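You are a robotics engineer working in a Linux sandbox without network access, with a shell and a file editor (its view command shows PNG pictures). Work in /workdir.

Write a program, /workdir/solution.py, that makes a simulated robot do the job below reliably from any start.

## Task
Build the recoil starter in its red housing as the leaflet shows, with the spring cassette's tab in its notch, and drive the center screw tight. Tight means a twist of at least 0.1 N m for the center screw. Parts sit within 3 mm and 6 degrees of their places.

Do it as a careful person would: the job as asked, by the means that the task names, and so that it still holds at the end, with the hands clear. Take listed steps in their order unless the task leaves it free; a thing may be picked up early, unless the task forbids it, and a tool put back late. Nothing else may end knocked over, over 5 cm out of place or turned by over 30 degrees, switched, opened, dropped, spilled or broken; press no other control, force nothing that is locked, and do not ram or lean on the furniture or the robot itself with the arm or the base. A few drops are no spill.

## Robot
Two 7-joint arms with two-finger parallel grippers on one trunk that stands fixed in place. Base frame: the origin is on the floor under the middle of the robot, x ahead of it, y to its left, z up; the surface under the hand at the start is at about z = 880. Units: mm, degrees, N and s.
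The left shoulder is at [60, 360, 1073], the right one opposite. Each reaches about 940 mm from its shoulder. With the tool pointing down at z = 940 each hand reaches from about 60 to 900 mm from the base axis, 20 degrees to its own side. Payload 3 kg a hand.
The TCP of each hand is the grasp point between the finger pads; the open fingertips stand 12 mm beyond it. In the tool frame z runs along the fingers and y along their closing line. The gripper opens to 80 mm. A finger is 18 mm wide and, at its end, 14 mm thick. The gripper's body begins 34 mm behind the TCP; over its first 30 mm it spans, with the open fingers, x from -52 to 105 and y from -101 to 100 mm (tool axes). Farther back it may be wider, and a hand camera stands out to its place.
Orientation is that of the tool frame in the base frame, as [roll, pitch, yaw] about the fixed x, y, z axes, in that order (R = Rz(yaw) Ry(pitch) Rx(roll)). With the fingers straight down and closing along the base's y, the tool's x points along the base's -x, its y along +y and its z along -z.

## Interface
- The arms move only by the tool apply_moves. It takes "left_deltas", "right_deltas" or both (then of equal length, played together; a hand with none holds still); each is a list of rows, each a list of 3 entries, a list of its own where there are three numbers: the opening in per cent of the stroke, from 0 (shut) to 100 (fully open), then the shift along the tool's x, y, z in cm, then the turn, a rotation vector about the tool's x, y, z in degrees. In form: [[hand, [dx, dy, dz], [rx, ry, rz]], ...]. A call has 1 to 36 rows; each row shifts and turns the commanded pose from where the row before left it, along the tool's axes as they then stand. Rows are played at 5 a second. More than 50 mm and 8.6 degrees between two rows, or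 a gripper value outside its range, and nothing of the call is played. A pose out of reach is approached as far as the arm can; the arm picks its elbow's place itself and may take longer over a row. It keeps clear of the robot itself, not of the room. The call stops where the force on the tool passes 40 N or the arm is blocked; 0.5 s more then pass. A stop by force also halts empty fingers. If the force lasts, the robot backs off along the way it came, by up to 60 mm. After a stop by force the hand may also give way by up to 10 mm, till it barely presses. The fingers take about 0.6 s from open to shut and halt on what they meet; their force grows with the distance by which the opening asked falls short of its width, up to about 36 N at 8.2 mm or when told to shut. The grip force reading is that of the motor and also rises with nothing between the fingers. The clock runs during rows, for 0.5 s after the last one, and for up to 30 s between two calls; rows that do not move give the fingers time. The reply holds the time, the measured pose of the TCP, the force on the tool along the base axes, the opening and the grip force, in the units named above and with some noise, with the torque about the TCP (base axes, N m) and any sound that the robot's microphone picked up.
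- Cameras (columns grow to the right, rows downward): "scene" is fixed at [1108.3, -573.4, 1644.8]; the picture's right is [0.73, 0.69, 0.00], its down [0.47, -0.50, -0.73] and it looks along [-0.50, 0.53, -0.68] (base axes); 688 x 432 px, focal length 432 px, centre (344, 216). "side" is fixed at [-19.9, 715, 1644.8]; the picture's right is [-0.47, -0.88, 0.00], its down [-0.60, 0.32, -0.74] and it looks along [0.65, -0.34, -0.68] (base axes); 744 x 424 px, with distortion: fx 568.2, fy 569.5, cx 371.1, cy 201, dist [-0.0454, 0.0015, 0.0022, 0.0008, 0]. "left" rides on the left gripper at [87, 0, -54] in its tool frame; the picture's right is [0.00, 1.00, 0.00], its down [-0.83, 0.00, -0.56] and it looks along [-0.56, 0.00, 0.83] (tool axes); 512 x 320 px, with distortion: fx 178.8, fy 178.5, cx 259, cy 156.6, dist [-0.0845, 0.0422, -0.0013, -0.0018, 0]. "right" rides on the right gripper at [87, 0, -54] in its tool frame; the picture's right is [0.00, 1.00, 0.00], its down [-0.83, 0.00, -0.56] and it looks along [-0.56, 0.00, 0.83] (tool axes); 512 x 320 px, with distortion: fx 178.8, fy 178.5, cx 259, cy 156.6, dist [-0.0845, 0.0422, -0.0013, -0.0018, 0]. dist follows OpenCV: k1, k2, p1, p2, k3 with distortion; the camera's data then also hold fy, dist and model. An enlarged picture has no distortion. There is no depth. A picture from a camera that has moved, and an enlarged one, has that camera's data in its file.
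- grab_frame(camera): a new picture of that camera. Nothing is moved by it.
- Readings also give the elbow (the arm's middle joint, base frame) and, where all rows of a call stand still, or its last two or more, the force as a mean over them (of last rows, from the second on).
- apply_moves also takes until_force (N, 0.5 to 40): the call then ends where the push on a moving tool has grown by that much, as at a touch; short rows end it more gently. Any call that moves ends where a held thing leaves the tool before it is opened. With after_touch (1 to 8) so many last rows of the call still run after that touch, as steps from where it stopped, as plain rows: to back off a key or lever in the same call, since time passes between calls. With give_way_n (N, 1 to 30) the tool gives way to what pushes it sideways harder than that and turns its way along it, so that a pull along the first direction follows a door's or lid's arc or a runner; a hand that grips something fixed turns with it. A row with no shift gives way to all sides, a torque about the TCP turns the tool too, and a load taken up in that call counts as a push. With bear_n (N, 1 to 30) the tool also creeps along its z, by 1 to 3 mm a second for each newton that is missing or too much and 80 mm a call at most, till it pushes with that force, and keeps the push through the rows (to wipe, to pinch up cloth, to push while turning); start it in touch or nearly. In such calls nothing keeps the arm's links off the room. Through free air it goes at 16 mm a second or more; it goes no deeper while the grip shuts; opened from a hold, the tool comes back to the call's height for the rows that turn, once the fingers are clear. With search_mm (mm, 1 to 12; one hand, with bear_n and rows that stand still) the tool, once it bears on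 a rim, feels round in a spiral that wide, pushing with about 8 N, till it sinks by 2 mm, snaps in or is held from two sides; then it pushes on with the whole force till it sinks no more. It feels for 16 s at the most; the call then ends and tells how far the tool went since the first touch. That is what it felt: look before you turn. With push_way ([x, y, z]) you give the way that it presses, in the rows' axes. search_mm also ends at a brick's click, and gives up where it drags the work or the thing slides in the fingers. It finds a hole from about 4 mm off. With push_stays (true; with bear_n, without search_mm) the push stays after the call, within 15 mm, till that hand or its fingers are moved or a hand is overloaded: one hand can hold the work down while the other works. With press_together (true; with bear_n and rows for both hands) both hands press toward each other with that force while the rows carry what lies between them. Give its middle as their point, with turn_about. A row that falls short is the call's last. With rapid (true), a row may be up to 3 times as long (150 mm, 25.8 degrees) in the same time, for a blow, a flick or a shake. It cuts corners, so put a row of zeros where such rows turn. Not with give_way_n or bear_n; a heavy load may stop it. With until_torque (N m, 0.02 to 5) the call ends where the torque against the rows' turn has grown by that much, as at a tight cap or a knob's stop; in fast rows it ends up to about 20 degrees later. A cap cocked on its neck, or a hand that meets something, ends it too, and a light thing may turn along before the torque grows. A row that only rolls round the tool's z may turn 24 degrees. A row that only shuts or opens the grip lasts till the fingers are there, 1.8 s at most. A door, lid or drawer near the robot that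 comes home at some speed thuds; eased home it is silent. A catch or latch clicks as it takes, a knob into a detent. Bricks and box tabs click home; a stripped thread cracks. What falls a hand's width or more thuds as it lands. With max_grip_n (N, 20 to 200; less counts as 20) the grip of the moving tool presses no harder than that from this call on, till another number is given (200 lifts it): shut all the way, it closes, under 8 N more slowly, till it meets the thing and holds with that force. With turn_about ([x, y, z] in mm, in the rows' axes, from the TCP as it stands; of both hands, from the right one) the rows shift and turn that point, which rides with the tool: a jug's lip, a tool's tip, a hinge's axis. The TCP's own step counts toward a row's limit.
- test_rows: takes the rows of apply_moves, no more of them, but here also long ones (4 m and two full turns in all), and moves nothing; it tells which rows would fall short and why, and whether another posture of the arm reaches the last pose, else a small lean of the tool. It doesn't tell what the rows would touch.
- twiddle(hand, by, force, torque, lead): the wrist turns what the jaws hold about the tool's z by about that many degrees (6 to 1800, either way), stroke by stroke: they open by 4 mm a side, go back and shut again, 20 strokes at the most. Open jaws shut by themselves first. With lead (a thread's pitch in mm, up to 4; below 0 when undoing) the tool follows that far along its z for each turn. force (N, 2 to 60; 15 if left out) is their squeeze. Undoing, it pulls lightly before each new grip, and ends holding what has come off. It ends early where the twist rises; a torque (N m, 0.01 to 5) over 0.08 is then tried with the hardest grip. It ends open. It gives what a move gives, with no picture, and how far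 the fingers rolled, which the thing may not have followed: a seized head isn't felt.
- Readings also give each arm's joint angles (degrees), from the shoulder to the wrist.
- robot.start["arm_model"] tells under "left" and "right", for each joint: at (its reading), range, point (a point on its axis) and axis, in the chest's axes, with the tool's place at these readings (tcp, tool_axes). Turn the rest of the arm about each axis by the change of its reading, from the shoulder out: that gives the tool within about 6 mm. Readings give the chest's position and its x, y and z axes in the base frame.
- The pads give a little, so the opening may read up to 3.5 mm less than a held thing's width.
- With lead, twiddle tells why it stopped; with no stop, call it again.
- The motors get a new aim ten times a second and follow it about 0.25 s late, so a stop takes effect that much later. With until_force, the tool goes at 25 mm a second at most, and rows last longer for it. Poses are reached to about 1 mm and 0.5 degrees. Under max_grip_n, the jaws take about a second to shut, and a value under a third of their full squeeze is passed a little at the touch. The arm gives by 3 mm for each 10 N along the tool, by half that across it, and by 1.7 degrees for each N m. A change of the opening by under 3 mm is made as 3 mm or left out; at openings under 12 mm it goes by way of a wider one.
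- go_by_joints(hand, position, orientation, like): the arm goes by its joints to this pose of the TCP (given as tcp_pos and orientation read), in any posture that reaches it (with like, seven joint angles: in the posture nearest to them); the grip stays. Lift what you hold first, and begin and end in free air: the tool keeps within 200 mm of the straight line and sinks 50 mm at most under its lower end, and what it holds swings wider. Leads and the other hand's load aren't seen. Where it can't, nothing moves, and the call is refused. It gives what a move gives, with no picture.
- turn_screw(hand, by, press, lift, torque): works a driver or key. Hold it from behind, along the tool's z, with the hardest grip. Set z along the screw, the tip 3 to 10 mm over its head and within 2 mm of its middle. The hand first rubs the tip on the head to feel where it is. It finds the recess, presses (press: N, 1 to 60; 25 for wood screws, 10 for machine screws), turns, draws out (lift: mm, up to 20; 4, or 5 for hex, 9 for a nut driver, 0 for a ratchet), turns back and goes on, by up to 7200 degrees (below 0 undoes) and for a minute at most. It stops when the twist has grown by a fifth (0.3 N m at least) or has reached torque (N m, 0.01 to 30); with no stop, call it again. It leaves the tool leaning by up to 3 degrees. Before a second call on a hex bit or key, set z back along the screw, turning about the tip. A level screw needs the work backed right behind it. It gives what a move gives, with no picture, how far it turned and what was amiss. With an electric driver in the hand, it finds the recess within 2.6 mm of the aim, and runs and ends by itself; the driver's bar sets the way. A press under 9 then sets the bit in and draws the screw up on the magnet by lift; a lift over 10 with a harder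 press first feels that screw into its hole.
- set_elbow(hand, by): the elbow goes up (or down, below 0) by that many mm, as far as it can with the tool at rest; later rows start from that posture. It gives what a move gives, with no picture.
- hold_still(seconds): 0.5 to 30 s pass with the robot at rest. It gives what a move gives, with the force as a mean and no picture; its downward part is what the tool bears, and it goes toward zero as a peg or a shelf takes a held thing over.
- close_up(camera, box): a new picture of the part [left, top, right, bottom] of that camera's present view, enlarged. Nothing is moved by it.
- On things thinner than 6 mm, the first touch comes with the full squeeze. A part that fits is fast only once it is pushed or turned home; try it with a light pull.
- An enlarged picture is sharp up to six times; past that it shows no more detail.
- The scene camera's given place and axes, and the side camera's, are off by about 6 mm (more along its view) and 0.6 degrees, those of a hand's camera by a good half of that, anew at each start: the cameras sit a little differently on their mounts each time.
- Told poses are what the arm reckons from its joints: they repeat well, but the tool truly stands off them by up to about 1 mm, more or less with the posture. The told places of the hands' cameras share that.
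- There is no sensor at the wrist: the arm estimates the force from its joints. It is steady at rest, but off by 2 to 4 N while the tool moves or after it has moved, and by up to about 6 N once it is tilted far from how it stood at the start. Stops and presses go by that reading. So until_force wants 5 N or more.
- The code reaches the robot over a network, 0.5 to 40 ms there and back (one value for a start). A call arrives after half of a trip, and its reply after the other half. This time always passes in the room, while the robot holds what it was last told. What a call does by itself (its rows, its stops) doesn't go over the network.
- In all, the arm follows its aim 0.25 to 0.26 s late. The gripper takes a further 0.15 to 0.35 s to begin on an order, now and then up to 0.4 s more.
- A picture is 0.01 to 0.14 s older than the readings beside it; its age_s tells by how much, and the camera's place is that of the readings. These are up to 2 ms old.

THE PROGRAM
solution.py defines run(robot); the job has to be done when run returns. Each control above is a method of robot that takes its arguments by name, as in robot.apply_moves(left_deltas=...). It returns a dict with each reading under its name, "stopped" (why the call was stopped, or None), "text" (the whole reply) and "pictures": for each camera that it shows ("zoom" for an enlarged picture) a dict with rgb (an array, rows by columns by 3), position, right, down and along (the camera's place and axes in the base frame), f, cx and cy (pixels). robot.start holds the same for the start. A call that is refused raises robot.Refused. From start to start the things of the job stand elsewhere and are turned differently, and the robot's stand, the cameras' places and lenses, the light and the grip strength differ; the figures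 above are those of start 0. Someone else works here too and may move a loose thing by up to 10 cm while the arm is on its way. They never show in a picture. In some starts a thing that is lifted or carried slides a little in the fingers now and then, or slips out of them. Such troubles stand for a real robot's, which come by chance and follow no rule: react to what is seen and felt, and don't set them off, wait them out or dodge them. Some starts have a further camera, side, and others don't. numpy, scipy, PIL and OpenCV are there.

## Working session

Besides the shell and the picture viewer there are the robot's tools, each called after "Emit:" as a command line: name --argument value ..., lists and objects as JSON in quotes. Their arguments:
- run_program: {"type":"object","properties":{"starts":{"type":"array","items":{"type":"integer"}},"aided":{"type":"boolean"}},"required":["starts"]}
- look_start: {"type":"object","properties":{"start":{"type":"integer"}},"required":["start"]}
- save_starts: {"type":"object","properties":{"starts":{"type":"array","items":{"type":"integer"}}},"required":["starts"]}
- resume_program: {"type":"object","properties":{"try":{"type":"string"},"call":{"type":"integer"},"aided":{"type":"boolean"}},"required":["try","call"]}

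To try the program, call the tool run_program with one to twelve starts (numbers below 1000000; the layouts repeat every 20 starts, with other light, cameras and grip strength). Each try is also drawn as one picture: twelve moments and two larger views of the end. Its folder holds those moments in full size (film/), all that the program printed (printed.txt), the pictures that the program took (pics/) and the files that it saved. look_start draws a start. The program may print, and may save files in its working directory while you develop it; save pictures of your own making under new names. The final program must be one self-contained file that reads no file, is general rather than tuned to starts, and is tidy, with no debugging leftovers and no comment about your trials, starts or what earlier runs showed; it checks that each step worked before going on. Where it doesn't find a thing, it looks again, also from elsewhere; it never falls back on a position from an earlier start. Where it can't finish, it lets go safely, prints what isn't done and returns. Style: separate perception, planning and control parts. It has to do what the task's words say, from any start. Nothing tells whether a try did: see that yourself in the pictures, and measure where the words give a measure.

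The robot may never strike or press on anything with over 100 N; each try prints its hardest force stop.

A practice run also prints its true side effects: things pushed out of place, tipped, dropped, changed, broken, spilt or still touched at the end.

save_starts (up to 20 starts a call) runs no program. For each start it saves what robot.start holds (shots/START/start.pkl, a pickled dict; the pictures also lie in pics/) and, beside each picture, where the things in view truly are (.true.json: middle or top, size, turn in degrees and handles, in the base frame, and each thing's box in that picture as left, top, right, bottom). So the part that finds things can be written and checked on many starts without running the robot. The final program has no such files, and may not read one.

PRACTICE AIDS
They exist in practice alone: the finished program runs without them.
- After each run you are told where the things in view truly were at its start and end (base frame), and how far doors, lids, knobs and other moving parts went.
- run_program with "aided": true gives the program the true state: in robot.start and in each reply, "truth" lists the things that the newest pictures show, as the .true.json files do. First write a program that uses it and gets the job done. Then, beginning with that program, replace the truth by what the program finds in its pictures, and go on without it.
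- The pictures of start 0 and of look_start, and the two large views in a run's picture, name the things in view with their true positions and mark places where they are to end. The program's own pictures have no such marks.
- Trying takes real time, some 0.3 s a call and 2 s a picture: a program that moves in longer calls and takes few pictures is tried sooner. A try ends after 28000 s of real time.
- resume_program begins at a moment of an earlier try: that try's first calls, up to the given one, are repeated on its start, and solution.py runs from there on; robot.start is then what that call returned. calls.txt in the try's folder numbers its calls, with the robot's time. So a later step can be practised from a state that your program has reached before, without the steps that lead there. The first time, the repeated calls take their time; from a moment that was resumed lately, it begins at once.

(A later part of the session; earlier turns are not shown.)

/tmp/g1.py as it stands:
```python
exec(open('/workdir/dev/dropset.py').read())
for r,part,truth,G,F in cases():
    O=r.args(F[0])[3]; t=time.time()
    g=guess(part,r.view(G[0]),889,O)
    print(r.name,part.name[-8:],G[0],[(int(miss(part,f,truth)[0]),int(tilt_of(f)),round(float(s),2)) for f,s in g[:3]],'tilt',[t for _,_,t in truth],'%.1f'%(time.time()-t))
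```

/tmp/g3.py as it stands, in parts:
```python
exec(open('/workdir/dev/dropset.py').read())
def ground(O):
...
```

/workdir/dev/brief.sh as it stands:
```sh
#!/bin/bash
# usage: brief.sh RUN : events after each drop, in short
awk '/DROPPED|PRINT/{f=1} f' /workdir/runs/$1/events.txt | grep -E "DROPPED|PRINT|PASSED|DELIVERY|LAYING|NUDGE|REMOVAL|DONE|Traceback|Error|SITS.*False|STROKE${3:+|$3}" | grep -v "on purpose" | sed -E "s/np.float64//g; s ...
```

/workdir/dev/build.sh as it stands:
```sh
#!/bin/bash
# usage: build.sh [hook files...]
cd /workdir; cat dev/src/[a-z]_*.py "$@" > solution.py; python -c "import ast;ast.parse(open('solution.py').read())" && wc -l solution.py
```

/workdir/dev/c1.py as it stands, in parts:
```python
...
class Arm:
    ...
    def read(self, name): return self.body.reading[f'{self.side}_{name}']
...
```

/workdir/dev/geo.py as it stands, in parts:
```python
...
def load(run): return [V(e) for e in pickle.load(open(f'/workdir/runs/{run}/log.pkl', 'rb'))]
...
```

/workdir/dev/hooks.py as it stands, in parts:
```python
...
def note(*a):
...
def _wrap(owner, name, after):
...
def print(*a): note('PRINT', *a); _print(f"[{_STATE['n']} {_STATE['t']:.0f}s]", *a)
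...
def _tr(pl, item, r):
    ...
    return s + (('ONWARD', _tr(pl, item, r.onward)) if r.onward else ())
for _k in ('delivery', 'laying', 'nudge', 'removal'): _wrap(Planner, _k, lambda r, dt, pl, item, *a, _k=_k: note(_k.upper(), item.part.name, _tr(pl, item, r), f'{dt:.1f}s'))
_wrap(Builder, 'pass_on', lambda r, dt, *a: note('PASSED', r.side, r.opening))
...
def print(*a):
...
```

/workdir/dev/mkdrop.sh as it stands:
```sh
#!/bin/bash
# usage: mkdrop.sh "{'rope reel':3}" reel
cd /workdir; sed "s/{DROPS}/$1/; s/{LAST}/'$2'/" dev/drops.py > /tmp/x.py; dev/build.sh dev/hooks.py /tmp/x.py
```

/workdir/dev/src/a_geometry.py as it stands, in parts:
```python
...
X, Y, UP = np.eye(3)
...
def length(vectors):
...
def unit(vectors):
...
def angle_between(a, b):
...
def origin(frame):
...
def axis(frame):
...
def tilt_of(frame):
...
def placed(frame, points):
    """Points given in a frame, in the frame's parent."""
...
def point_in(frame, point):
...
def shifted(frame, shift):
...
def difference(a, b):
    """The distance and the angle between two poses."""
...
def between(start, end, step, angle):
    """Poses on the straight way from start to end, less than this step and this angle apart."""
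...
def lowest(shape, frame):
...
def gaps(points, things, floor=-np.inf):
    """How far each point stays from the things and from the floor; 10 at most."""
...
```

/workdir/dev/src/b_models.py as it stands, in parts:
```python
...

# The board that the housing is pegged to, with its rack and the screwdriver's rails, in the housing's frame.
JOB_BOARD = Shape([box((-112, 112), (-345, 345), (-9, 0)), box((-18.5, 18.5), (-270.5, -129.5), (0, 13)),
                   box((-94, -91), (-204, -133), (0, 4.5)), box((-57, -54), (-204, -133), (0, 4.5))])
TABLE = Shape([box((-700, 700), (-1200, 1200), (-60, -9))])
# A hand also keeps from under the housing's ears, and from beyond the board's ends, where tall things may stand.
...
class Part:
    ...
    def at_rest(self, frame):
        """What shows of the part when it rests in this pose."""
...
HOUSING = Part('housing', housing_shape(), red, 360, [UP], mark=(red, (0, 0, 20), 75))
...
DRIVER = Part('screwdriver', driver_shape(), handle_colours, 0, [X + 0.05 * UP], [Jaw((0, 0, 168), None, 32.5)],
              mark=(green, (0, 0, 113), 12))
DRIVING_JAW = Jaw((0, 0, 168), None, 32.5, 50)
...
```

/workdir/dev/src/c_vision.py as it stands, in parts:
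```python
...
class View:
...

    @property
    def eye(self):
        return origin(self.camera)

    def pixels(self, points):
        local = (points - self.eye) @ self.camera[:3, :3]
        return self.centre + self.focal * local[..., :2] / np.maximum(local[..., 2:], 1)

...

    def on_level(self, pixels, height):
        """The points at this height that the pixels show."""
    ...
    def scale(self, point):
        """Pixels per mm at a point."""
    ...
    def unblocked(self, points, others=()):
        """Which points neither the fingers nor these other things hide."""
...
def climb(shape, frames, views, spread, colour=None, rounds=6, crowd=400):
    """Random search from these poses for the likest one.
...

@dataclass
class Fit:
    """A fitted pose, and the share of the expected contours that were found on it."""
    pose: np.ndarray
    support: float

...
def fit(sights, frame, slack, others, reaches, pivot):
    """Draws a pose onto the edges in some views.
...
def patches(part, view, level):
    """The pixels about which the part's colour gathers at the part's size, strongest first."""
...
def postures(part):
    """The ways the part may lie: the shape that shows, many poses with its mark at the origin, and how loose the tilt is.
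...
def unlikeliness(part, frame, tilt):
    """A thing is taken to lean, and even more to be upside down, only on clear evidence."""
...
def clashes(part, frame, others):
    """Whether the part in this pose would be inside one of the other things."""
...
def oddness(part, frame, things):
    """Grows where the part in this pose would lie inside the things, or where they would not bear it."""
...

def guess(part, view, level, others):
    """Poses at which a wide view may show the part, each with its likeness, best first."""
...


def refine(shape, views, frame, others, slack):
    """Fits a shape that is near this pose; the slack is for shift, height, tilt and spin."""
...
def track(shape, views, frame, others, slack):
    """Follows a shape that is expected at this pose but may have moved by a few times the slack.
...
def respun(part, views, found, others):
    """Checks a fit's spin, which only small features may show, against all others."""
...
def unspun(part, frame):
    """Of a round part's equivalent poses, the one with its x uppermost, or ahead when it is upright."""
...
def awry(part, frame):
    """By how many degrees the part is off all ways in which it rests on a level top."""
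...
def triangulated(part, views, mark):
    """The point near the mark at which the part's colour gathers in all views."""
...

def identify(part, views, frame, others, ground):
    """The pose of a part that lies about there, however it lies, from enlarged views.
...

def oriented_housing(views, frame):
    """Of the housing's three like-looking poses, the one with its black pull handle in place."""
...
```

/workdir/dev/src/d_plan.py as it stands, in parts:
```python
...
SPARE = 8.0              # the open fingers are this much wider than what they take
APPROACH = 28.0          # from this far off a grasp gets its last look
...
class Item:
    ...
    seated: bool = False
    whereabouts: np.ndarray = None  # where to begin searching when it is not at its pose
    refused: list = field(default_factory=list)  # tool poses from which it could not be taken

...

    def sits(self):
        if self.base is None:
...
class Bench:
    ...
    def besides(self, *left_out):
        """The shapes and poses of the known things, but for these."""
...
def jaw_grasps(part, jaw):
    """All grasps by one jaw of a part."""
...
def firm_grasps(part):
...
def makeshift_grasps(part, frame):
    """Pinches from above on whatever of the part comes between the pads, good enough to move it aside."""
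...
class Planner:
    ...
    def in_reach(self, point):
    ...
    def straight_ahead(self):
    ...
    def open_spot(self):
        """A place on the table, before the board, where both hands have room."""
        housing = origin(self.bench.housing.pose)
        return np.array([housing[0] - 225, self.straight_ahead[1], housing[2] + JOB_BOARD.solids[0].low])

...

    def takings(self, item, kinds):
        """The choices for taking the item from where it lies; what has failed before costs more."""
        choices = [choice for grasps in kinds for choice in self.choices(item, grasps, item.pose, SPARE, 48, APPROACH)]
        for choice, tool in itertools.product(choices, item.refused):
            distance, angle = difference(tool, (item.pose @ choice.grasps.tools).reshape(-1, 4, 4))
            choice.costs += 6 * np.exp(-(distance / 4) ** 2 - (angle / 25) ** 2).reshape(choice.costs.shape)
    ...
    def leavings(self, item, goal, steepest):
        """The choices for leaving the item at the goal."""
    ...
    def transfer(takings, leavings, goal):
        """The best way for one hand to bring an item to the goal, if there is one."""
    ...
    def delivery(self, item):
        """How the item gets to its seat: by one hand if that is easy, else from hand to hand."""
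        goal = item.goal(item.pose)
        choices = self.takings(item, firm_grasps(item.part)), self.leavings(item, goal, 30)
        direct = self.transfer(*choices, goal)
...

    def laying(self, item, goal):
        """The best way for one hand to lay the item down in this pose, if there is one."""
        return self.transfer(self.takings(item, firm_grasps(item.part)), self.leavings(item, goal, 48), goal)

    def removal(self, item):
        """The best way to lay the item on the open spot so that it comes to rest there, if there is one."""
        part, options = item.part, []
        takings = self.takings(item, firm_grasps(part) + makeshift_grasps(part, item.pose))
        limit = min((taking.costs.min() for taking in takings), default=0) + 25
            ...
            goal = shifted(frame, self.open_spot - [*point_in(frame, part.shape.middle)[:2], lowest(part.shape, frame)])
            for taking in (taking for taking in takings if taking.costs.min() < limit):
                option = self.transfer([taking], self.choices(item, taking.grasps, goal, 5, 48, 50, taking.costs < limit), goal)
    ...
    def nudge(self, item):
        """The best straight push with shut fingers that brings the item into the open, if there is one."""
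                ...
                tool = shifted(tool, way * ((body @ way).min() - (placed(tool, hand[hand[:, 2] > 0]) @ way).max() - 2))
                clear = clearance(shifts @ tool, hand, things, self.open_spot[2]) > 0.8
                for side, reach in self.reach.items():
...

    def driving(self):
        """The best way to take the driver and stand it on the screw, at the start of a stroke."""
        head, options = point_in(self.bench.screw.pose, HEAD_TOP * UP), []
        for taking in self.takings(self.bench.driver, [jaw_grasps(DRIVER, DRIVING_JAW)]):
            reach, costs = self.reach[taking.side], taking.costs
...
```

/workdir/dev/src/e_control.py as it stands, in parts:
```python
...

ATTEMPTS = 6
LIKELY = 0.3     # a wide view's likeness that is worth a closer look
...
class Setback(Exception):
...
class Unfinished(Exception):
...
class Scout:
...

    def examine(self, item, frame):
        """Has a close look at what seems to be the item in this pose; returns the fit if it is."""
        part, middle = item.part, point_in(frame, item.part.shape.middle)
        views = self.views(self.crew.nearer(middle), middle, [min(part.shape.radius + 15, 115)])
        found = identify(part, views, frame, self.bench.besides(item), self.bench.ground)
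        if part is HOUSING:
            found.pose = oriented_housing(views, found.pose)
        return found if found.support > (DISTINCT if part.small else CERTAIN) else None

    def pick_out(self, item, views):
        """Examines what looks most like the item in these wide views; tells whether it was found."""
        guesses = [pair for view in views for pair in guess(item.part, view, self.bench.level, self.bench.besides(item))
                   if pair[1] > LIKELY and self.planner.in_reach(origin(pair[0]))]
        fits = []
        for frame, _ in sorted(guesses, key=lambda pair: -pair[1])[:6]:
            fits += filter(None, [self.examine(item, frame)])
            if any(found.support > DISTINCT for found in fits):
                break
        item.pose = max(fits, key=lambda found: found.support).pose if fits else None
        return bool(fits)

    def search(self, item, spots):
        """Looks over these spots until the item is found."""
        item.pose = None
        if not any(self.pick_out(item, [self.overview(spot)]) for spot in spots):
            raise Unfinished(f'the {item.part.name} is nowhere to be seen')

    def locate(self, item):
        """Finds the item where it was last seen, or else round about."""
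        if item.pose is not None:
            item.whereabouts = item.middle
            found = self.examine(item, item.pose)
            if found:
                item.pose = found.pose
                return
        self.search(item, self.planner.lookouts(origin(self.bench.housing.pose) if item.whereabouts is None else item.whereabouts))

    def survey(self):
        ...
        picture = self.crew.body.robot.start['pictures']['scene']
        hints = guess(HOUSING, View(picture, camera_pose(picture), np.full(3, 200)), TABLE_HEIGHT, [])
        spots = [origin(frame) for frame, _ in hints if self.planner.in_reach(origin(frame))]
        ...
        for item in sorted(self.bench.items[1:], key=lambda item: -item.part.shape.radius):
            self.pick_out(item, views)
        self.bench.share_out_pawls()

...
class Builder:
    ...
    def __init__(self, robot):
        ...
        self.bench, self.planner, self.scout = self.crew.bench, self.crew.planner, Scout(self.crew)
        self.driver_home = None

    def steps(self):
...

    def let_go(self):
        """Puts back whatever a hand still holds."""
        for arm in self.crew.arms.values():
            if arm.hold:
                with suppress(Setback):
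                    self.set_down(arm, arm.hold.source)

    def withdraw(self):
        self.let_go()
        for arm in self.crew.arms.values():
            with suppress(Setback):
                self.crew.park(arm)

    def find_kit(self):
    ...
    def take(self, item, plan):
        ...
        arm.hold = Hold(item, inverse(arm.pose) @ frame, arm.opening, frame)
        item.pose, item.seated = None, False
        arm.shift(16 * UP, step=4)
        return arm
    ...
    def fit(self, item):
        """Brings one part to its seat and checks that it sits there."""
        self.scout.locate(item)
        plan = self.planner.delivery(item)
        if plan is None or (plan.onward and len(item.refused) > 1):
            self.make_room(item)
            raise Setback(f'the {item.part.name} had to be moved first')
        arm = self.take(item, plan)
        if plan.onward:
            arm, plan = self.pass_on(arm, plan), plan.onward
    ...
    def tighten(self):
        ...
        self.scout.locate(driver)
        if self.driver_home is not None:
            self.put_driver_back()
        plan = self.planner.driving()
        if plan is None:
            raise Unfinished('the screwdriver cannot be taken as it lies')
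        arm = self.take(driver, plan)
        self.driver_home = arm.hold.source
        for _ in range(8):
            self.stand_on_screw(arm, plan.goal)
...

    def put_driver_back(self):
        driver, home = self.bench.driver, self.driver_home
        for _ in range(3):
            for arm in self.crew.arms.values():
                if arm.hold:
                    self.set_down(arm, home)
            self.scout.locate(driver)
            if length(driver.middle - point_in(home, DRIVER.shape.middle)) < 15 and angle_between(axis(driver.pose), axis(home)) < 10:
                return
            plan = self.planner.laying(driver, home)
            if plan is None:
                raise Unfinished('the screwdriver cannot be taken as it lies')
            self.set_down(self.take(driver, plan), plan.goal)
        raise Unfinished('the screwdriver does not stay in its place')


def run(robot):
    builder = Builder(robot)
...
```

View /tmp/m.png

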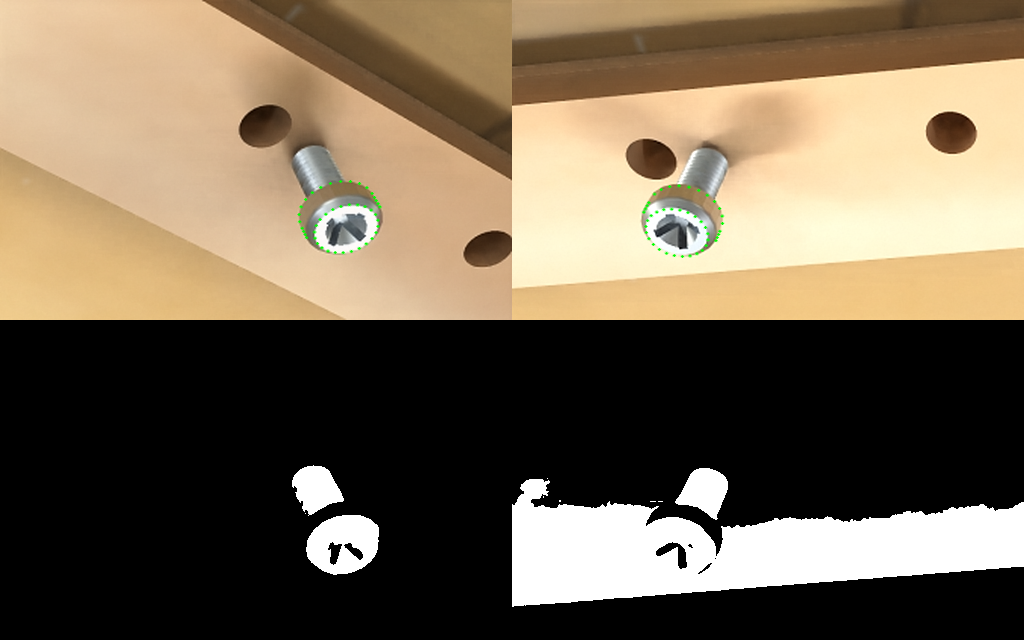

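```bash
cd /workdir; cat > /tmp/ed.py <<'EOF'
import sys; sys.path.insert(0,'/workdir/dev'); from edit import *
between('c','def guess(','def refine(','''def guess(part, view, table, others, ground):
    """Poses at which a wide view may show the part, each with its likeness, best first."""
    guesses = []
    stray = max(2.0, part.mark[2] / 5)
    twins = [point_in(frame, part.mark[1]) for shape, frame in others if shape is part.shape]
    for pixel in patches(part, view, table + 10)[:10]:
        if any(length(view.pixels(twin) - pixel) < 0.7 * part.mark[2] * view.scale(twin) for twin in twins):
            continue
        ray = view.on_level(pixel, np.linspace(table + 80, table, 41))
        beneath = ray[np.argmin(np.r_[view.unblocked(ray, others + ground)[:-1], False]), 2]
        lifts = np.arange(-10 * bool(part.standing), np.clip(table + 65 - beneath, 1, part.shape.radius), 10) if others else [0]
        found = []
        for shape, frames, tilt in postures(part):
            heights = beneath - placed(frames, part.shape.hull[::4])[..., 2].min(1)
            frames = np.vstack([shifted(frames, view.on_level(pixel, heights + lift)) for lift in lifts])
            frame, score = climb(shape, frames, [view], [stray, stray, 5, tilt, tilt, 10], part.colour)
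            found.append((frame, score - unlikeliness(part, frame, tilt) - 0.15 * clashes(part, frame, others)))
        guesses.append(max(found, key=lambda pair: pair[1]))
    return sorted(guesses, key=lambda pair: -pair[1])


''')
between('c','def identify(','def oriented_housing(','''def likeliest(part, views, frame, others, ground):
    """The best fit of a part, in any posture, near this pose; and its merit."""
    mark = point_in(frame, part.mark[1])
    marks = [*(mark + unit(mark - views[0].eye) * np.linspace(-20, 20, 7)[:, None]), triangulated(part, views, mark)]
    stray = max(2.5, part.mark[2] / 8)
    results = []
    for shape, frames, tilt in [*postures(part), (part.shape, shifted(frame, -mark)[None], 12)]:
        frames = np.vstack([shifted(frames, point) for point in marks])
        start, score = climb(shape, frames, views, [stray, stray, stray, tilt, tilt, 10], part.colour, 7, 600)
        spin = 5 * (part.period > 0 or tilt_of(start) > 10)
        found = refine(part.at_rest(start), views, start, others, (3, 3, tilt + 0.2, spin))
        drawback = unlikeliness(part, start, tilt) + 2 * oddness(part, found.pose, others + ground)
        results.append((found, found.support + score - drawback))
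    return max(results, key=lambda result: result[1])


def identify(part, views, frame, others, ground):
    """The pose of a part that lies about there, however it lies, from enlarged views.

    The arm's own error differs a little from view to view, so the support is
    taken from each view by itself.  A part in an odd pose gets less.
    """
    results = [likeliest(part, views, frame, others, ground)]
    while len(results) < 3 and results[-1][0].support < 0.7:
        results.append(likeliest(part, views, results[-1][0].pose, others, ground))
    frame = respun(part, views, max(results, key=lambda result: result[1])[0], others).pose
    support = np.mean([track(part.at_rest(frame), [view], frame, others, (1, 1, 0.5, 0.5)).support for view in views])
    return Fit(unspun(part, frame), support - min(awry(part, frame), 20) / 200 - oddness(part, frame, others + ground))


''')
sub('d','''    @property
    def top(self):''','''    @property
    def table(self):
        return self.level - BOARD_THICKNESS * (self.housing.pose is not None)

    @property
    def top(self):''')
sub('d','''        housing = origin(self.bench.housing.pose)
        return np.array([housing[0] - 225, self.straight_ahead[1], housing[2] + JOB_BOARD.solids[0].low])''','''        return np.array([origin(self.bench.housing.pose)[0] - 225, self.straight_ahead[1], self.bench.table])''')
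sub('d',"self.open_spot[2]) > 0.8","self.bench.table) > 0.8")
sub('b',"# The board that the housing is pegged to","BOARD_THICKNESS = 9.0\n# The board that the housing is pegged to")
sub('b',"(-345, 345), (-9, 0))","(-345, 345), (-BOARD_THICKNESS, 0))")
sub('b',"(-60, -9))","(-60, -BOARD_THICKNESS))")
sub('e',"TABLE_HEIGHT, [])","TABLE_HEIGHT, [], [])")
between('e','    def examine(self','    def locate(self','''    def examine(self, item, frame):
        """Has a close look at what seems to be the item in this pose."""
        part, middle = item.part, point_in(frame, item.part.shape.middle)
        views = self.views(self.crew.nearer(middle), middle, [min(part.shape.radius + 15, 115)])
        found = identify(part, views, frame, self.bench.besides(item), self.bench.ground)
        if part is HOUSING:
            found.pose = oriented_housing(views, found.pose)
        return found

    def pick_out(self, item, views):
        """Examines what looks most like the item in these wide views; returns the best fit."""
        bench, best = self.bench, Fit(None, 0.0)
        guesses = [pair for view in views for pair in guess(item.part, view, bench.table, bench.besides(item), bench.ground)
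                   if pair[1] > LIKELY and self.planner.in_reach(origin(pair[0]))]
        for frame, _ in sorted(guesses, key=lambda pair: -pair[1])[:6]:
            best = max(best, self.examine(item, frame))
            if best.support > DISTINCT:
                break
        return best

    def search(self, item, spots):
        """Looks over these spots until the item is found; the longer that takes, the less likeness will do."""
        item.pose, best = None, Fit(None, 0.0)
        for count, spot in enumerate(spots):
            best = max(best, self.pick_out(item, [self.overview(spot)]))
            if best.support > max(DISTINCT - 0.025 * count, CERTAIN):
                item.pose = best.pose
                return
        raise Unfinished(f'the {item.part.name} is nowhere to be seen')

''')
sub('e','''            if found:
                item.pose = found.pose
                return
''','''            if found.support > (DISTINCT if item.part.small else CERTAIN):
                item.pose = found.pose
                return
''')
sub('e','''            self.pick_out(item, views)
''','''            found = self.pick_out(item, views)
            item.pose = found.pose if found.support > (DISTINCT if item.part.small else CERTAIN) else None
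''')
sub('c','''@dataclass
class Fit:
    """A fitted pose, and the share of the expected contours that were found on it."""
    pose: np.ndarray
''','''@dataclass(order=True)
class Fit:
    """A fitted pose, and the share of the expected contours that were found on it."""
    pose: np.ndarray = field(compare=False)
''')
EOF
python3 /tmp/ed.py; sed -i 's/guess(part,r.view(G\[0\]),889,O)/guess(part,r.view(G[0]),880,O,ground(O))/' /tmp/g1.py
export OMP_NUM_THREADS=1; python3 /tmp/g1.py | cut -c5-100 > /tmp/o1b & python3 /tmp/g3.py 'runs/0[12][0-9]_start*' > /tmp/o2b; wait; head -5 /tmp/o1b; awk '{print $1,$2,$4,$5,$6,$7}' /tmp/o1b | tail -n +6 | tr '\n' ';'; echo; paste <(cut -d'|' -f1 /tmp/o2 | cut -d'o' -f1) <(cut -d'|' -f2 /tmp/o2| cut -d'o' -f1) <(cut -d'|' -f2 /tmp/o2b) | awk '$(NF-7)!=$(NF-4) || $(NF-6)!=$(NF-3)'
```

```text
start23 pawl 87 [(85, 0, 0.75), (192, 51, 0.57), (175, 48, 0.56)] tilt [90, 0] 3.4
start23 pawl 92 [(5, 97, 0.55), (166, 58, 0.46), (156, 0, 0.43)] tilt [0, 54] 1.9
start24 pawl 68 [(88, 63, 0.66), (6, 89, 0.62), (211, 47, 0.59)] tilt [90, 0] 3.3
start26 er screw 129 [(81, 57, 0.58), (73, 53, 0.53), (11, 51, 0.52)] tilt [0, 0] 2.3
start27 er screw 126 [(7, 67, 0.64), (279, 0, 0.57), (43, 49, 0.53)] tilt [78, 0] 2.0
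start100 cassette [(4, 19, 0.6), (146,;start101 cassette [(4, 18, 0.62), (97,;start101 cassette [(3, 0, 0.71), (114,;start101 cassette [(3, 14, 0.64), (114,;start101 ope 60 [(0, 8, 0.49)];start101 ope 71 [(2, 13, 0.52)];start101 ope 76 [(3, 13, 0.53)];start103 cassette [(0, 0, 0.74), (109,;start100 cassette [(4, 0, 0.71), (213,;start100 cassette [(1, 0, 0.77), (182,;start102 cassette [(4, 0, 0.71), (93,;start102 cassette [(1, 0, 0.74), (118,;start102 cassette [(2, 0, 0.72), (124,;start102 ope 67 [(2, 0, 0.55)];start102 ope 71 [(1, 13, 0.53)];start102 ope 75 [(3, 21, 0.46)];start103 cassette [(75, 61, 0.58), (8,;start103 cassette [(2, 9, 0.75), (99,;start103 cassette [(5, 17, 0.58), (125,;start103 ope 61 [(2, 7, 0.43)];start104 cassette [(2, 0, 0.72), (108,;start104 cassette [(0, 0, 0.7), (81,;start104 cassette [(5, 0, 0.73), (115,;start104 ope 59 [(2, 0, 0.52)];start104 ope 63 [(8, 36, 0.35)];start104 ope 67 [(5, 0, 0.5)];
22_26 136 crew [0, 0] 	 new 1/80° 0.49 	 new 0/0° 0.98 odd 0.00 3s
22_26 139 crew [0, 0] 	 new 205/0° 0.17 	 new 205/0° 0.27 odd 0.00 3s
22_27 128 crew [78, 0] 	 new 144/80° 0.28 	 new 149/49° 0.34 odd 0.10 4s
22_27 131 crew [78, 0] 	 new 14/57° 0.26 	 new 13/60° 0.32 odd 0.01 4s
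26_100 42 ette [22] 	 new 84/135° 0.10 	 new 87/0° 0.31 odd 0.15 5s
26_101 36 ette [19] 	 new 2/19° 0.64 	 new 2/19° 0.61 odd 0.00 5s
26_101 52 ette [20] 	 new 2/21° 0.61 	 new 2/20° 0.62 odd 0.00 5s
26_101 73 reel [10] 	 new 79/100° 0.10 	 new 87/101° 0.11 odd 0.25 4s
26_101 87 reel [9] 	 new 1/8° 0.81 	 new 1/8° 0.82 odd 0.00 4s
27_100 36 ette [7] 	 new 2/0° 0.67 	 new 1/7° 0.74 odd 0.00 5s
27_102 51 ette [46] 	 new 0/46° 0.63 	 new 1/44° 0.61 odd 0.00 5s
27_102 54 ette [46] 	 new 77/0° 0.28 	 new 83/179° 0.54 odd 0.03 5s
27_102 66 ette [0] 	 new 1/0° 0.67 	 new 1/0° 0.68 odd 0.00 5s
27_102 70 ette [0] 	 new 1/0° 0.66 	 new 1/0° 0.67 odd 0.02 5s
27_102 94 reel [27] 	 new 1/26° 0.80 	 new 0/26° 0.79 odd 0.00 3s
27_103 54 ette [18] 	 new 34/0° 0.29 	 new 21/8° 0.44 odd 0.00 5s
27_103 57 ette [18] 	 new 129/70° 0.26 	 new 131/55° 0.22 odd 0.19 5s
27_103 60 ette [18] 	 new 134/113° 0.10 	 new 153/124° 0.22 odd 0.18 5s
27_103 76 reel [14] 	 new 59/0° 0.27 	 new 57/116° 0.08 odd 0.25 4s
27_103 79 reel [14] 	 new 16/0° 0.24 	 new 0/14° 0.73 odd 0.08 3s
27_104 47 ette [6] 	 new 2/0° 0.66 	 new 2/0° 0.65 odd 0.00 5s
```

```bash
cd /workdir; grep -H "Trying again\|Stopped\|STOPPED" runs/01[0-8]_*/printed.txt | cut -c6-160 | head -50; ls runs | wc -l; ls runs/018_start13; tail -20 runs/018_start13/printed.txt | cut -c1-200
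```

```text
015_start0/printed.txt:[82 124s] Trying again: the rope reel slipped out of the fingers.
015_start0/printed.txt:[121 174s] Trying again: the rope reel does not sit in its place.
018_start14/printed.txt:[209 292s] Trying again: the friction collar does not go in.
018_start14/printed.txt:[473 769s] Trying again: the fingers did not shut on the screwdriver.
018_start15/printed.txt:[75 108s] Trying again: the spring cassette is no longer where it was.
018_start17/printed.txt:[386 686s] Trying again: the fingers did not shut on the screwdriver.
018_start18/printed.txt:[143 222s] Trying again: the spring cassette does not go in.
018_start18/printed.txt:[168 259s] Trying again: the spring cassette slipped out of the fingers.
56
calls.txt
events.txt
film
film.png
log.pkl
pics
printed.txt
solution.py
[436 742s] The starter is built and its screw is tight.
```

```bash
cd /workdir; cat dev/plans.py | cut -c1-220; cat /tmp/t4.py | cut -c1-220; grep -n "cassette" runs/018_start15/events.txt | sed -n 1,40p | grep -E "examine|close_on" | cut -c1-150
```

```text
exec(open('/workdir/dev/lib.py').read())
import time
start=pickle.load(open('shots/0/start.pkl','rb'))
def bench(n):
    b=Bench(); b.housing.pose=pose((768,-20,889))
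    homes=[pose((788,271,889),54*UP),pose((768,162,889),20*UP),pose((838,-210,889)),pose((761.5,-172,902)),pose((761.5,-220,902)),pose((840,-300,889)),pose((768,-270,893))]
    for k,(i,h) in enumerate(zip(b.steps,homes)):
        i.pose=h
        if k<n: i.pose=i.goal(h); i.seated=True
    b.driver.pose=pose((693,-348,896),(-67.3,-67,-71))
    return b
def lie(part,rest,xy,yaw,z=889):
    T=spun(yaw)@pose(turn=swing(unit(rest),UP)); return unspun(part,shifted(T,np.array([*xy,z])-[*point_in(T,part.mark[1])[:2],lowest(part.shape,T)]))
if __name__=='__main__':
  for n,rest,xy,yaw in [(2,UP,(838,-210),0),(3,Y,(755,-117),0),(3,-Y,(810,-150),100),(4,-UP,(730,-150),50),(6,X+.17*UP,(810,-200),30),(6,X+.17*UP,(730,-250),120),(6,-UP,(810,-200),0),(2,X,(830,-170),20),(5,-UP,(830,-250)
    b=bench(n); P=Planner(start,b); it=b.steps[n]; it.pose=lie(it.part,rest,xy,yaw)
    t=time.time(); p=P.delivery(it); print(it.part.name,rest,xy,'%.1fs'%(time.time()-t))
    if p is None: print('   NONE'); continue
    tilt=lambda T: angle_between(axis(T),-UP).round()
    print('   ',p.side,p.width,'cost %.1f'%p.cost,'tilt',tilt(it.pose@p.grasp),'twist',P.reach[p.side].twist(it.pose@p.grasp).round(),P.reach[p.side].twist(p.goal@p.grasp).round(),'tcp',origin(p.grasp),axis(p.goal@p.gras
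    if p.onward:
        o=p.onward; print('   ',o.side,o.width,'tilt',tilt(o.goal@o.grasp),'twist',P.reach[o.side].twist(p.goal@o.grasp).round(),P.reach[o.side].twist(o.goal@o.grasp).round(),'tcp',origin(o.grasp),axis(p.goal@o.grasp),'a
import sys; A=sys.argv[1:]
__name__='x'; exec(open('/workdir/dev/fall.py').read())
def settle(b,it,T): return unspun(it.part,fall(b.besides(it)+[(JOB_BOARD,b.housing.pose)],it.part,shifted(T,.5*UP),0*UP,0*UP))
F=pickle.load(open('/tmp/falls.pkl','rb'))
for n in map(int,A[0].split(',')):
    tally={}; t=time.time()
    for k,T in enumerate(F[n]):
        if len(A)>1 and k not in eval(A[1]): continue
        b=bench(n); P=Planner(start,b); it=b.steps[n] if n<7 else b.driver; home=it.pose; it.pose=unspun(it.part,T@pose((0,0,9.6),180*X)) if n==2 and tilt_of(T)>100 else T; out=''; w=where(b,it)
        for _ in range(4):
            p=P.delivery(it) if n<7 else P.laying(it,home)
            if p: out+='R' if p.onward else 'D'; break
            p=P.removal(it)
            if p: out+='m'; it.pose=settle(b,it,p.goal); continue
            p=P.nudge(it)
            if p: out+='n'; it.pose=settle(b,it,p.goal); continue
            out+='X'; break
        tally[out]=tally.get(out,0)+1
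        if 'n' in out or 'X' in out or out[-1]=='m' or len(A)>1: print('  ',n,k,w,out,p and round(p.cost),flush=True)
    print(it.part.name,tally,'%.0fs'%(time.time()-t),flush=True)
22:[40 49s]   #11 identify spring cassette examine sup 0.73 [787.4, 271.9, 891.4, 0.1, 0.1, 54.7] d [-1.   0.1 -0.2  0.   0.1  0.5] 0.7s
53:[72 103s]   #32 identify spring cassette examine sup 0.70 [787.9, 272.1, 890.5, -0.0, -0.0, 55.0] d [ 0.5  0.2 -0.9 -0.  -0.1  0.2] 0.7s
59:[80 112s]   #36 identify spring cassette examine sup 0.37 [790.8, 261.1, 916.1, -0.3, 0.1, 148.4] d [  2.9 -11.   25.7  -0.2  -0.   93.5] 0.7s
63:[86 119s]   #39 identify spring cassette examine sup 0.74 [836.2, 256.9, 890.0, -0.0, -0.0, 54.9] d [ 0.7 -0.7  0.5 -0.  -0.  -0.8] 0.7s
```

```bash
cd /workdir; cat > /tmp/t6.py <<'EOF'
import sys; A=sys.argv[1:]
__name__='x'; exec(open('/workdir/dev/plans.py').read())
for n in map(int,A[0].split(',')):
    rows=[]
    for dx in range(-100,101,20):
        row=''
        for dy in range(-100,101,20):
            b=bench(n); P=Planner(start,b); it=b.steps[n] if n<7 else b.driver
            it.pose=shifted(it.pose,[dx,dy,0]); h=placed(it.pose,it.part.shape.hull)
            if np.hypot(dx,dy)>101: row+=' '; continue
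            if h[:,0].max()<656 or h[:,1].min()>325 or h[:,1].max()<-365 or h[:,0].min()>880: it.pose=shifted(it.pose,-9*UP); h=h-9*UP
            if gaps(h[h[:,2]>h[:,2].min()+1],b.besides(it)+b.ground).min()<0: row+='#'; continue
            p=P.delivery(it) if n<7 else P.driving()
            row+=('R' if p.onward else p.side[0]) if p else 'm' if P.removal(it) else 'n' if P.nudge(it) else 'X'
        rows.append(row)
    print(it.part.name); print('\n'.join(rows),flush=True)
EOF
export OMP_NUM_THREADS=1; python3 /tmp/t6.py 0,1,7 > /tmp/o1 & python3 /tmp/t6.py 2,5 > /tmp/o2; wait; paste /tmp/o1 /tmp/o2
```

```text
spring cassette	friction collar
     l     	     r     
  #lllllm  	  #######  
 ###llllmm 	 ########r 
 ###llllmm 	 rrrrrrrrr 
 ###llllmm 	 ##rrrrrrr 
#####lllmmX	###rrrrrrrr
 ###llllmm 	 ##rrrrrrr 
 ###llllmm 	 rrrrrrrrr 
 #llllllmm 	 rrrrrrrrr 
  lllllmm  	  rrrrrrr  
     l     	     r     
rope reel	friction plate
     l     	     #     
  rrlllll  	  rrr####  
 ##lllllll 	 rrrr##### 
 ##lllllll 	 rrrr##### 
 ###llllll 	 rrrrrrrrr 
#####llllll	Xrrrrrrrrrr
 ####lllll 	 rrrrrrrrr 
 ####lllll 	 Xrrrrrrrr 
 ####lllll 	 Xmrrrrrrr 
  ##lllll  	  XXrrrrr  
     l     	     r     
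screwdriver	
     r     	
  rrrrrmm  	
 rrrrmmmmm 	
 rrrrrmmmm 	
 r######## 	
rrrrrrmmmm#	
 r######## 	
 mmmrmmm## 	
 ######### 	
  #######  	
     #     	
```

```bash
cd /workdir; ls shots/0 shots/0/pics; python3 - <<'EOF'
import json,glob,collections,numpy as np
D=collections.defaultdict(list)
for s in range(20):
    seen=set()
    for f in glob.glob(f'shots/{s}/**/*.true.json',recursive=True):
        J=json.load(open(f)); J=J if isinstance(J,list) else J.get('things',J)
        for t in J:
            if 'size' not in t: continue
            c=t.get('centre') or t.get('top'); k=(t['name'],tuple(c))
            if k in seen: continue
            seen.add(k); D[t['name']].append((s,c,t['size'],t.get('yaw')))
for n,L in D.items():
    C=np.array([l[1] for l in L]); print(n[:28].ljust(28),len(L),C.min(0),C.max(0),L[0][2],sorted({l[3] for l in L if l[3] is not None})[::max(1,len(L)//3)])
EOF
```

```text
shots/0:
pics
start.pkl

shots/0/pics:
000_left.json
000_left.png
000_left.true.json
000_right.json
000_right.png
000_right.true.json
000_scene.json
000_scene.png
000_scene.true.json
000_side.json
000_side.png
000_side.true.json
spring cassette              20 [785. 268. 894.] [785. 268. 894.] [56.0, 66.0, 10.0] [-35.0]
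rope reel                    20 [768. 162. 902.] [768. 162. 902.] [116.0, 116.0, 26.0] [-70.0]
starter pawl                 40 [ 772. -220.  902.] [ 772. -172.  902.] [9.0, 30.0, 17.0] [-90.0]
friction collar              20 [ 838. -210.  894.] [ 838. -210.  894.] [23.0, 23.0, 10.0] [-90.0]
friction plate               20 [ 840. -300.  894.] [ 840. -300.  894.] [54.0, 54.0, 11.0] [-90.0]
cross screwdriver            20 [ 694. -248.  904.] [ 694. -248.  904.] [204.0, 34.0, 31.0] [-90.0]
starter housing              18 [777.  -1. 915.] [777.  -1. 915.] [200.0, 169.0, 52.0] [-90.0]
starter job board            17 [768. -20. 903.] [768. -20. 903.] [690.0, 224.0, 47.0] [-90.0]
tire inflator                4 [988. -50. 961.] [988. -50. 961.] [220.0, 113.0, 163.0] [-90.0]
tire inflator air chuck      3 [ 990. -130. 1022.] [ 990. -130. 1022.] [25.0, 25.0, 36.0] [-90.0]
ball pressurizer cap         3 [1100.  220. 1107.] [1100.  220. 1107.] [86.0, 86.0, 18.0] [90.0]
maple block                  10 [ 770. -590.  915.] [ 770. -590.  915.] [120.0, 45.0, 70.0] [100.0]
center screw                 9 [ 768. -270.  902.] [ 768. -270.  902.] [11.0, 11.0, 18.0] [-90.0]
starter leaflet              1 [ 680.  594. 1013.] [ 680.  594. 1013.] [420.0, 193.0, 265.0] [-77.0]
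```

```bash
cd /workdir; cat > /tmp/ed.py <<'EOF'
import sys; sys.path.insert(0,'/workdir/dev'); from edit import *
sub('d','''    whereabouts: np.ndarray = None  # where to begin searching when it is not at its pose
''','''    home: np.ndarray = None         # where it was first taken from
    whereabouts: np.ndarray = None  # where to begin searching when it is not at its pose
''')
sub('d','''    def takings(self, item, kinds):
        """The choices for taking the item from where it lies; what has failed before costs more."""
        choices = [choice for grasps in kinds for choice in self.choices(item, grasps, item.pose, SPARE, 48, APPROACH)]
        for choice, tool in itertools.product(choices, item.refused):
            distance, angle = difference(tool, (item.pose @ choice.grasps.tools).reshape(-1, 4, 4))''','''    def takings(self, item, kinds, frame):
        """The choices for taking the item from this pose; what has failed before costs more."""
        choices = [choice for grasps in kinds for choice in self.choices(item, grasps, frame, SPARE, 48, APPROACH)]
        for choice, tool in itertools.product(choices, item.refused):
            distance, angle = difference(tool, (frame @ choice.grasps.tools).reshape(-1, 4, 4))''')
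sub('d',"self.takings(item, firm_grasps(item.part))","self.takings(item, firm_grasps(item.part), item.pose)",2)
sub('d',"makeshift_grasps(part, item.pose))","makeshift_grasps(part, item.pose), item.pose)")
sub('d','''            for taking in (taking for taking in takings if taking.costs.min() < limit):''','''            if part is DRIVER and self.driving(goal) is None:
                drawback += 50
            for taking in (taking for taking in takings if taking.costs.min() < limit):''')
sub('d','''    def driving(self):
        """The best way to take the driver and stand it on the screw, at the start of a stroke."""''','''    def driving(self, frame):
        """The best way to take the driver from this pose and stand it on the screw, at the start of a stroke."""''')
sub('d',"[jaw_grasps(DRIVER, DRIVING_JAW)]):","[jaw_grasps(DRIVER, DRIVING_JAW)], frame):")
sub('e',"        self.driver_home = None\n","")
sub('e',"""        item.pose, item.seated = None, False
""","""        item.pose, item.seated, item.home = None, False, frame if item.home is None else item.home
""")
sub('e','''        if self.driver_home is not None:
            self.put_driver_back()
        plan = self.planner.driving()
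        if plan is None:
            raise Unfinished('the screwdriver cannot be taken as it lies')
        arm = self.take(driver, plan)
        self.driver_home = arm.hold.source
''','''        plan = self.planner.driving(driver.pose)
        if plan is None or len(driver.refused) > 1:
            self.make_room(driver)
        arm = self.take(driver, plan)
''')
between('e','    def put_driver_back(self):','def run(robot):','''    def put_driver_back(self):
        driver = self.bench.driver
        for arm in self.crew.arms.values():
            if arm.hold:
                self.set_down(arm, arm.hold.source)
        self.scout.locate(driver)
        if not driver.at_home():
            plan = self.planner.laying(driver, driver.home)
            if plan is None or len(driver.refused) > 1:
                self.make_room(driver)
            self.set_down(self.take(driver, plan), plan.goal)
            raise Setback('the screwdriver had to be carried home')


''')
sub('d','''    def sits(self):''','''    def at_home(self):
        away = length(self.middle - point_in(self.home, self.part.shape.middle))
        return away < 20 and angle_between(axis(self.pose), axis(self.home)) < 12

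    def sits(self):''')
EOF
python3 /tmp/ed.py; grep -n "def make_room" -A22 dev/src/e_control.py
```

```text
480:    def make_room(self, item):
481-        """Lays the item out in the open or, where the fingers cannot get round it, pushes it clear."""
482-        plan = len(item.refused) < 2 and self.planner.removal(item)
483-        if plan:
484-            self.set_down(self.take(item, plan), plan.goal)
485-            return
486-        plan = self.planner.nudge(item)
487-        if plan is None:
488-            raise Unfinished(f'the {item.part.name} cannot be taken as it lies')
489-        arm, start = self.crew.arms[plan.side], item.pose @ plan.grasp
490-        arm.gap = plan.width
491-        self.crew.travel(arm, shifted(start, APPROACH * UP))
492-        arm.settle(shifted(start, 14 * UP))
493-        if arm.move(start, step=2, until_force=8):
494-            arm.shift(UP)
495-        arm.move(plan.goal @ plan.grasp, step=3, until_force=10)
496-        arm.shift(15 * UP, step=4)
497-        item.pose, item.whereabouts, item.refused = None, origin(plan.goal), []
498-
499-    def insert(self, arm, goal):
500-        """Lines the held item up over its seat and pushes it home."""
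501-        item = arm.hold.item
502-        self.crew.travel(arm, shifted(goal @ inverse(arm.hold.frame), (item.part.entry + 7) * UP))
```

```bash
cd /workdir; cat > /tmp/ed.py <<'EOF'
import sys; sys.path.insert(0,'/workdir/dev'); from edit import *
between('e','    def make_room(self, item):','    def insert(self','''    def lay_out(self, item):
        """Lays the item out in the open; tells whether there was a way to."""
        plan = self.planner.removal(item)
        if plan:
            self.set_down(self.take(item, plan), plan.goal)
        return plan is not None

    def push_clear(self, item):
        """Pushes the item toward the open with shut fingers; tells whether there was a way to."""
        plan = self.planner.nudge(item)
        if plan is None:
            return False
        arm, start = self.crew.arms[plan.side], item.pose @ plan.grasp
        arm.gap = plan.width
        self.crew.travel(arm, shifted(start, APPROACH * UP))
        arm.settle(shifted(start, 14 * UP))
        if arm.move(start, step=2, until_force=8):
            arm.shift(UP)
        arm.move(plan.goal @ plan.grasp, step=3, until_force=10)
        arm.shift(15 * UP, step=4)
        item.pose, item.whereabouts, item.refused = None, origin(plan.goal), []
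        return True

    def fetch(self, item, planning):
        """Finds the item and picks it up, after moving it if it lies badly; returns the arm and the plan."""
        for _ in range(4):
            self.scout.locate(item)
            if len(item.refused) > 2 and self.push_clear(item):
                continue
            plan = planning(item)
            if plan:
                return self.take(item, plan), plan
            if not (self.lay_out(item) or self.push_clear(item)):
                raise Unfinished(f'the {item.part.name} cannot be taken as it lies')
        raise Setback(f'the {item.part.name} still lies badly')

''')
sub('e','''        self.scout.locate(item)
        plan = self.planner.delivery(item)
        if plan is None or (plan.onward and len(item.refused) > 1):
            self.make_room(item)
            raise Setback(f'the {item.part.name} had to be moved first')
        arm = self.take(item, plan)
''','''        arm, plan = self.fetch(item, self.planner.delivery)
''')
sub('e','''        driver = self.bench.driver
        self.scout.locate(driver)
        plan = self.planner.driving(driver.pose)
        if plan is None or len(driver.refused) > 1:
            self.make_room(driver)
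        arm = self.take(driver, plan)
''','''        arm, plan = self.fetch(self.bench.driver, lambda driver: self.planner.driving(driver.pose))
''')
between('e','    def put_driver_back(self):','def run(robot):','''    def put_driver_back(self):
        driver = self.bench.driver
        self.let_go()
        for _ in range(3):
            self.scout.locate(driver)
            if driver.at_home():
                return
            arm, plan = self.fetch(driver, self.planner.homing)
            self.set_down(arm, plan.goal)
        raise Unfinished('the screwdriver does not stay in its place')


''')
sub('d','''    def laying(self, item, goal):
        """The best way for one hand to lay the item down in this pose, if there is one."""
        return self.transfer(self.takings(item, firm_grasps(item.part), item.pose), self.leavings(item, goal, 48), goal)''','''    def homing(self, item):
        """The best way for one hand to lay the item back where it came from, if there is one."""
        takings = self.takings(item, firm_grasps(item.part), item.pose)
        return self.transfer(takings, self.leavings(item, item.home, 48), item.home)''')
between('e','    def let_go(self):','    def withdraw(self):','''    def let_go(self):
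        """Puts back whatever a hand still holds or, failing that, lays it down where the hand is."""
        for arm in self.crew.arms.values():
            with suppress(Setback):
                if arm.hold:
                    self.set_down(arm, arm.hold.source)
            with suppress(Setback):
                if arm.hold:
                    arm.shift((self.bench.table - lowest(arm.hold.item.part.shape, arm.pose @ arm.hold.frame)) * UP,
                              step=3, until_force=6)
                    self.release(arm)

''')
sub('e','ATTEMPTS = 6','ATTEMPTS = 10')
EOF
python3 /tmp/ed.py; sed -i "s/('delivery', 'laying', 'nudge', 'removal')/('delivery', 'homing', 'nudge', 'removal')/" dev/hooks.py; sed -i 's/LAYING/HOMING/' dev/brief.sh
cat >> dev/hooks.py <<'EOF'
_wrap(Builder, 'fetch', lambda r, dt, b, item, planning: item.part is DRIVER and note('FETCHED', _tr(b.planner, item, r[1])))
EOF
dev/mkdrop.sh "{'friction collar':2,'pawl':3,'friction plate':2,'center screw':2,'screwdriver':1}" back
```

```text
2154 solution.py
```

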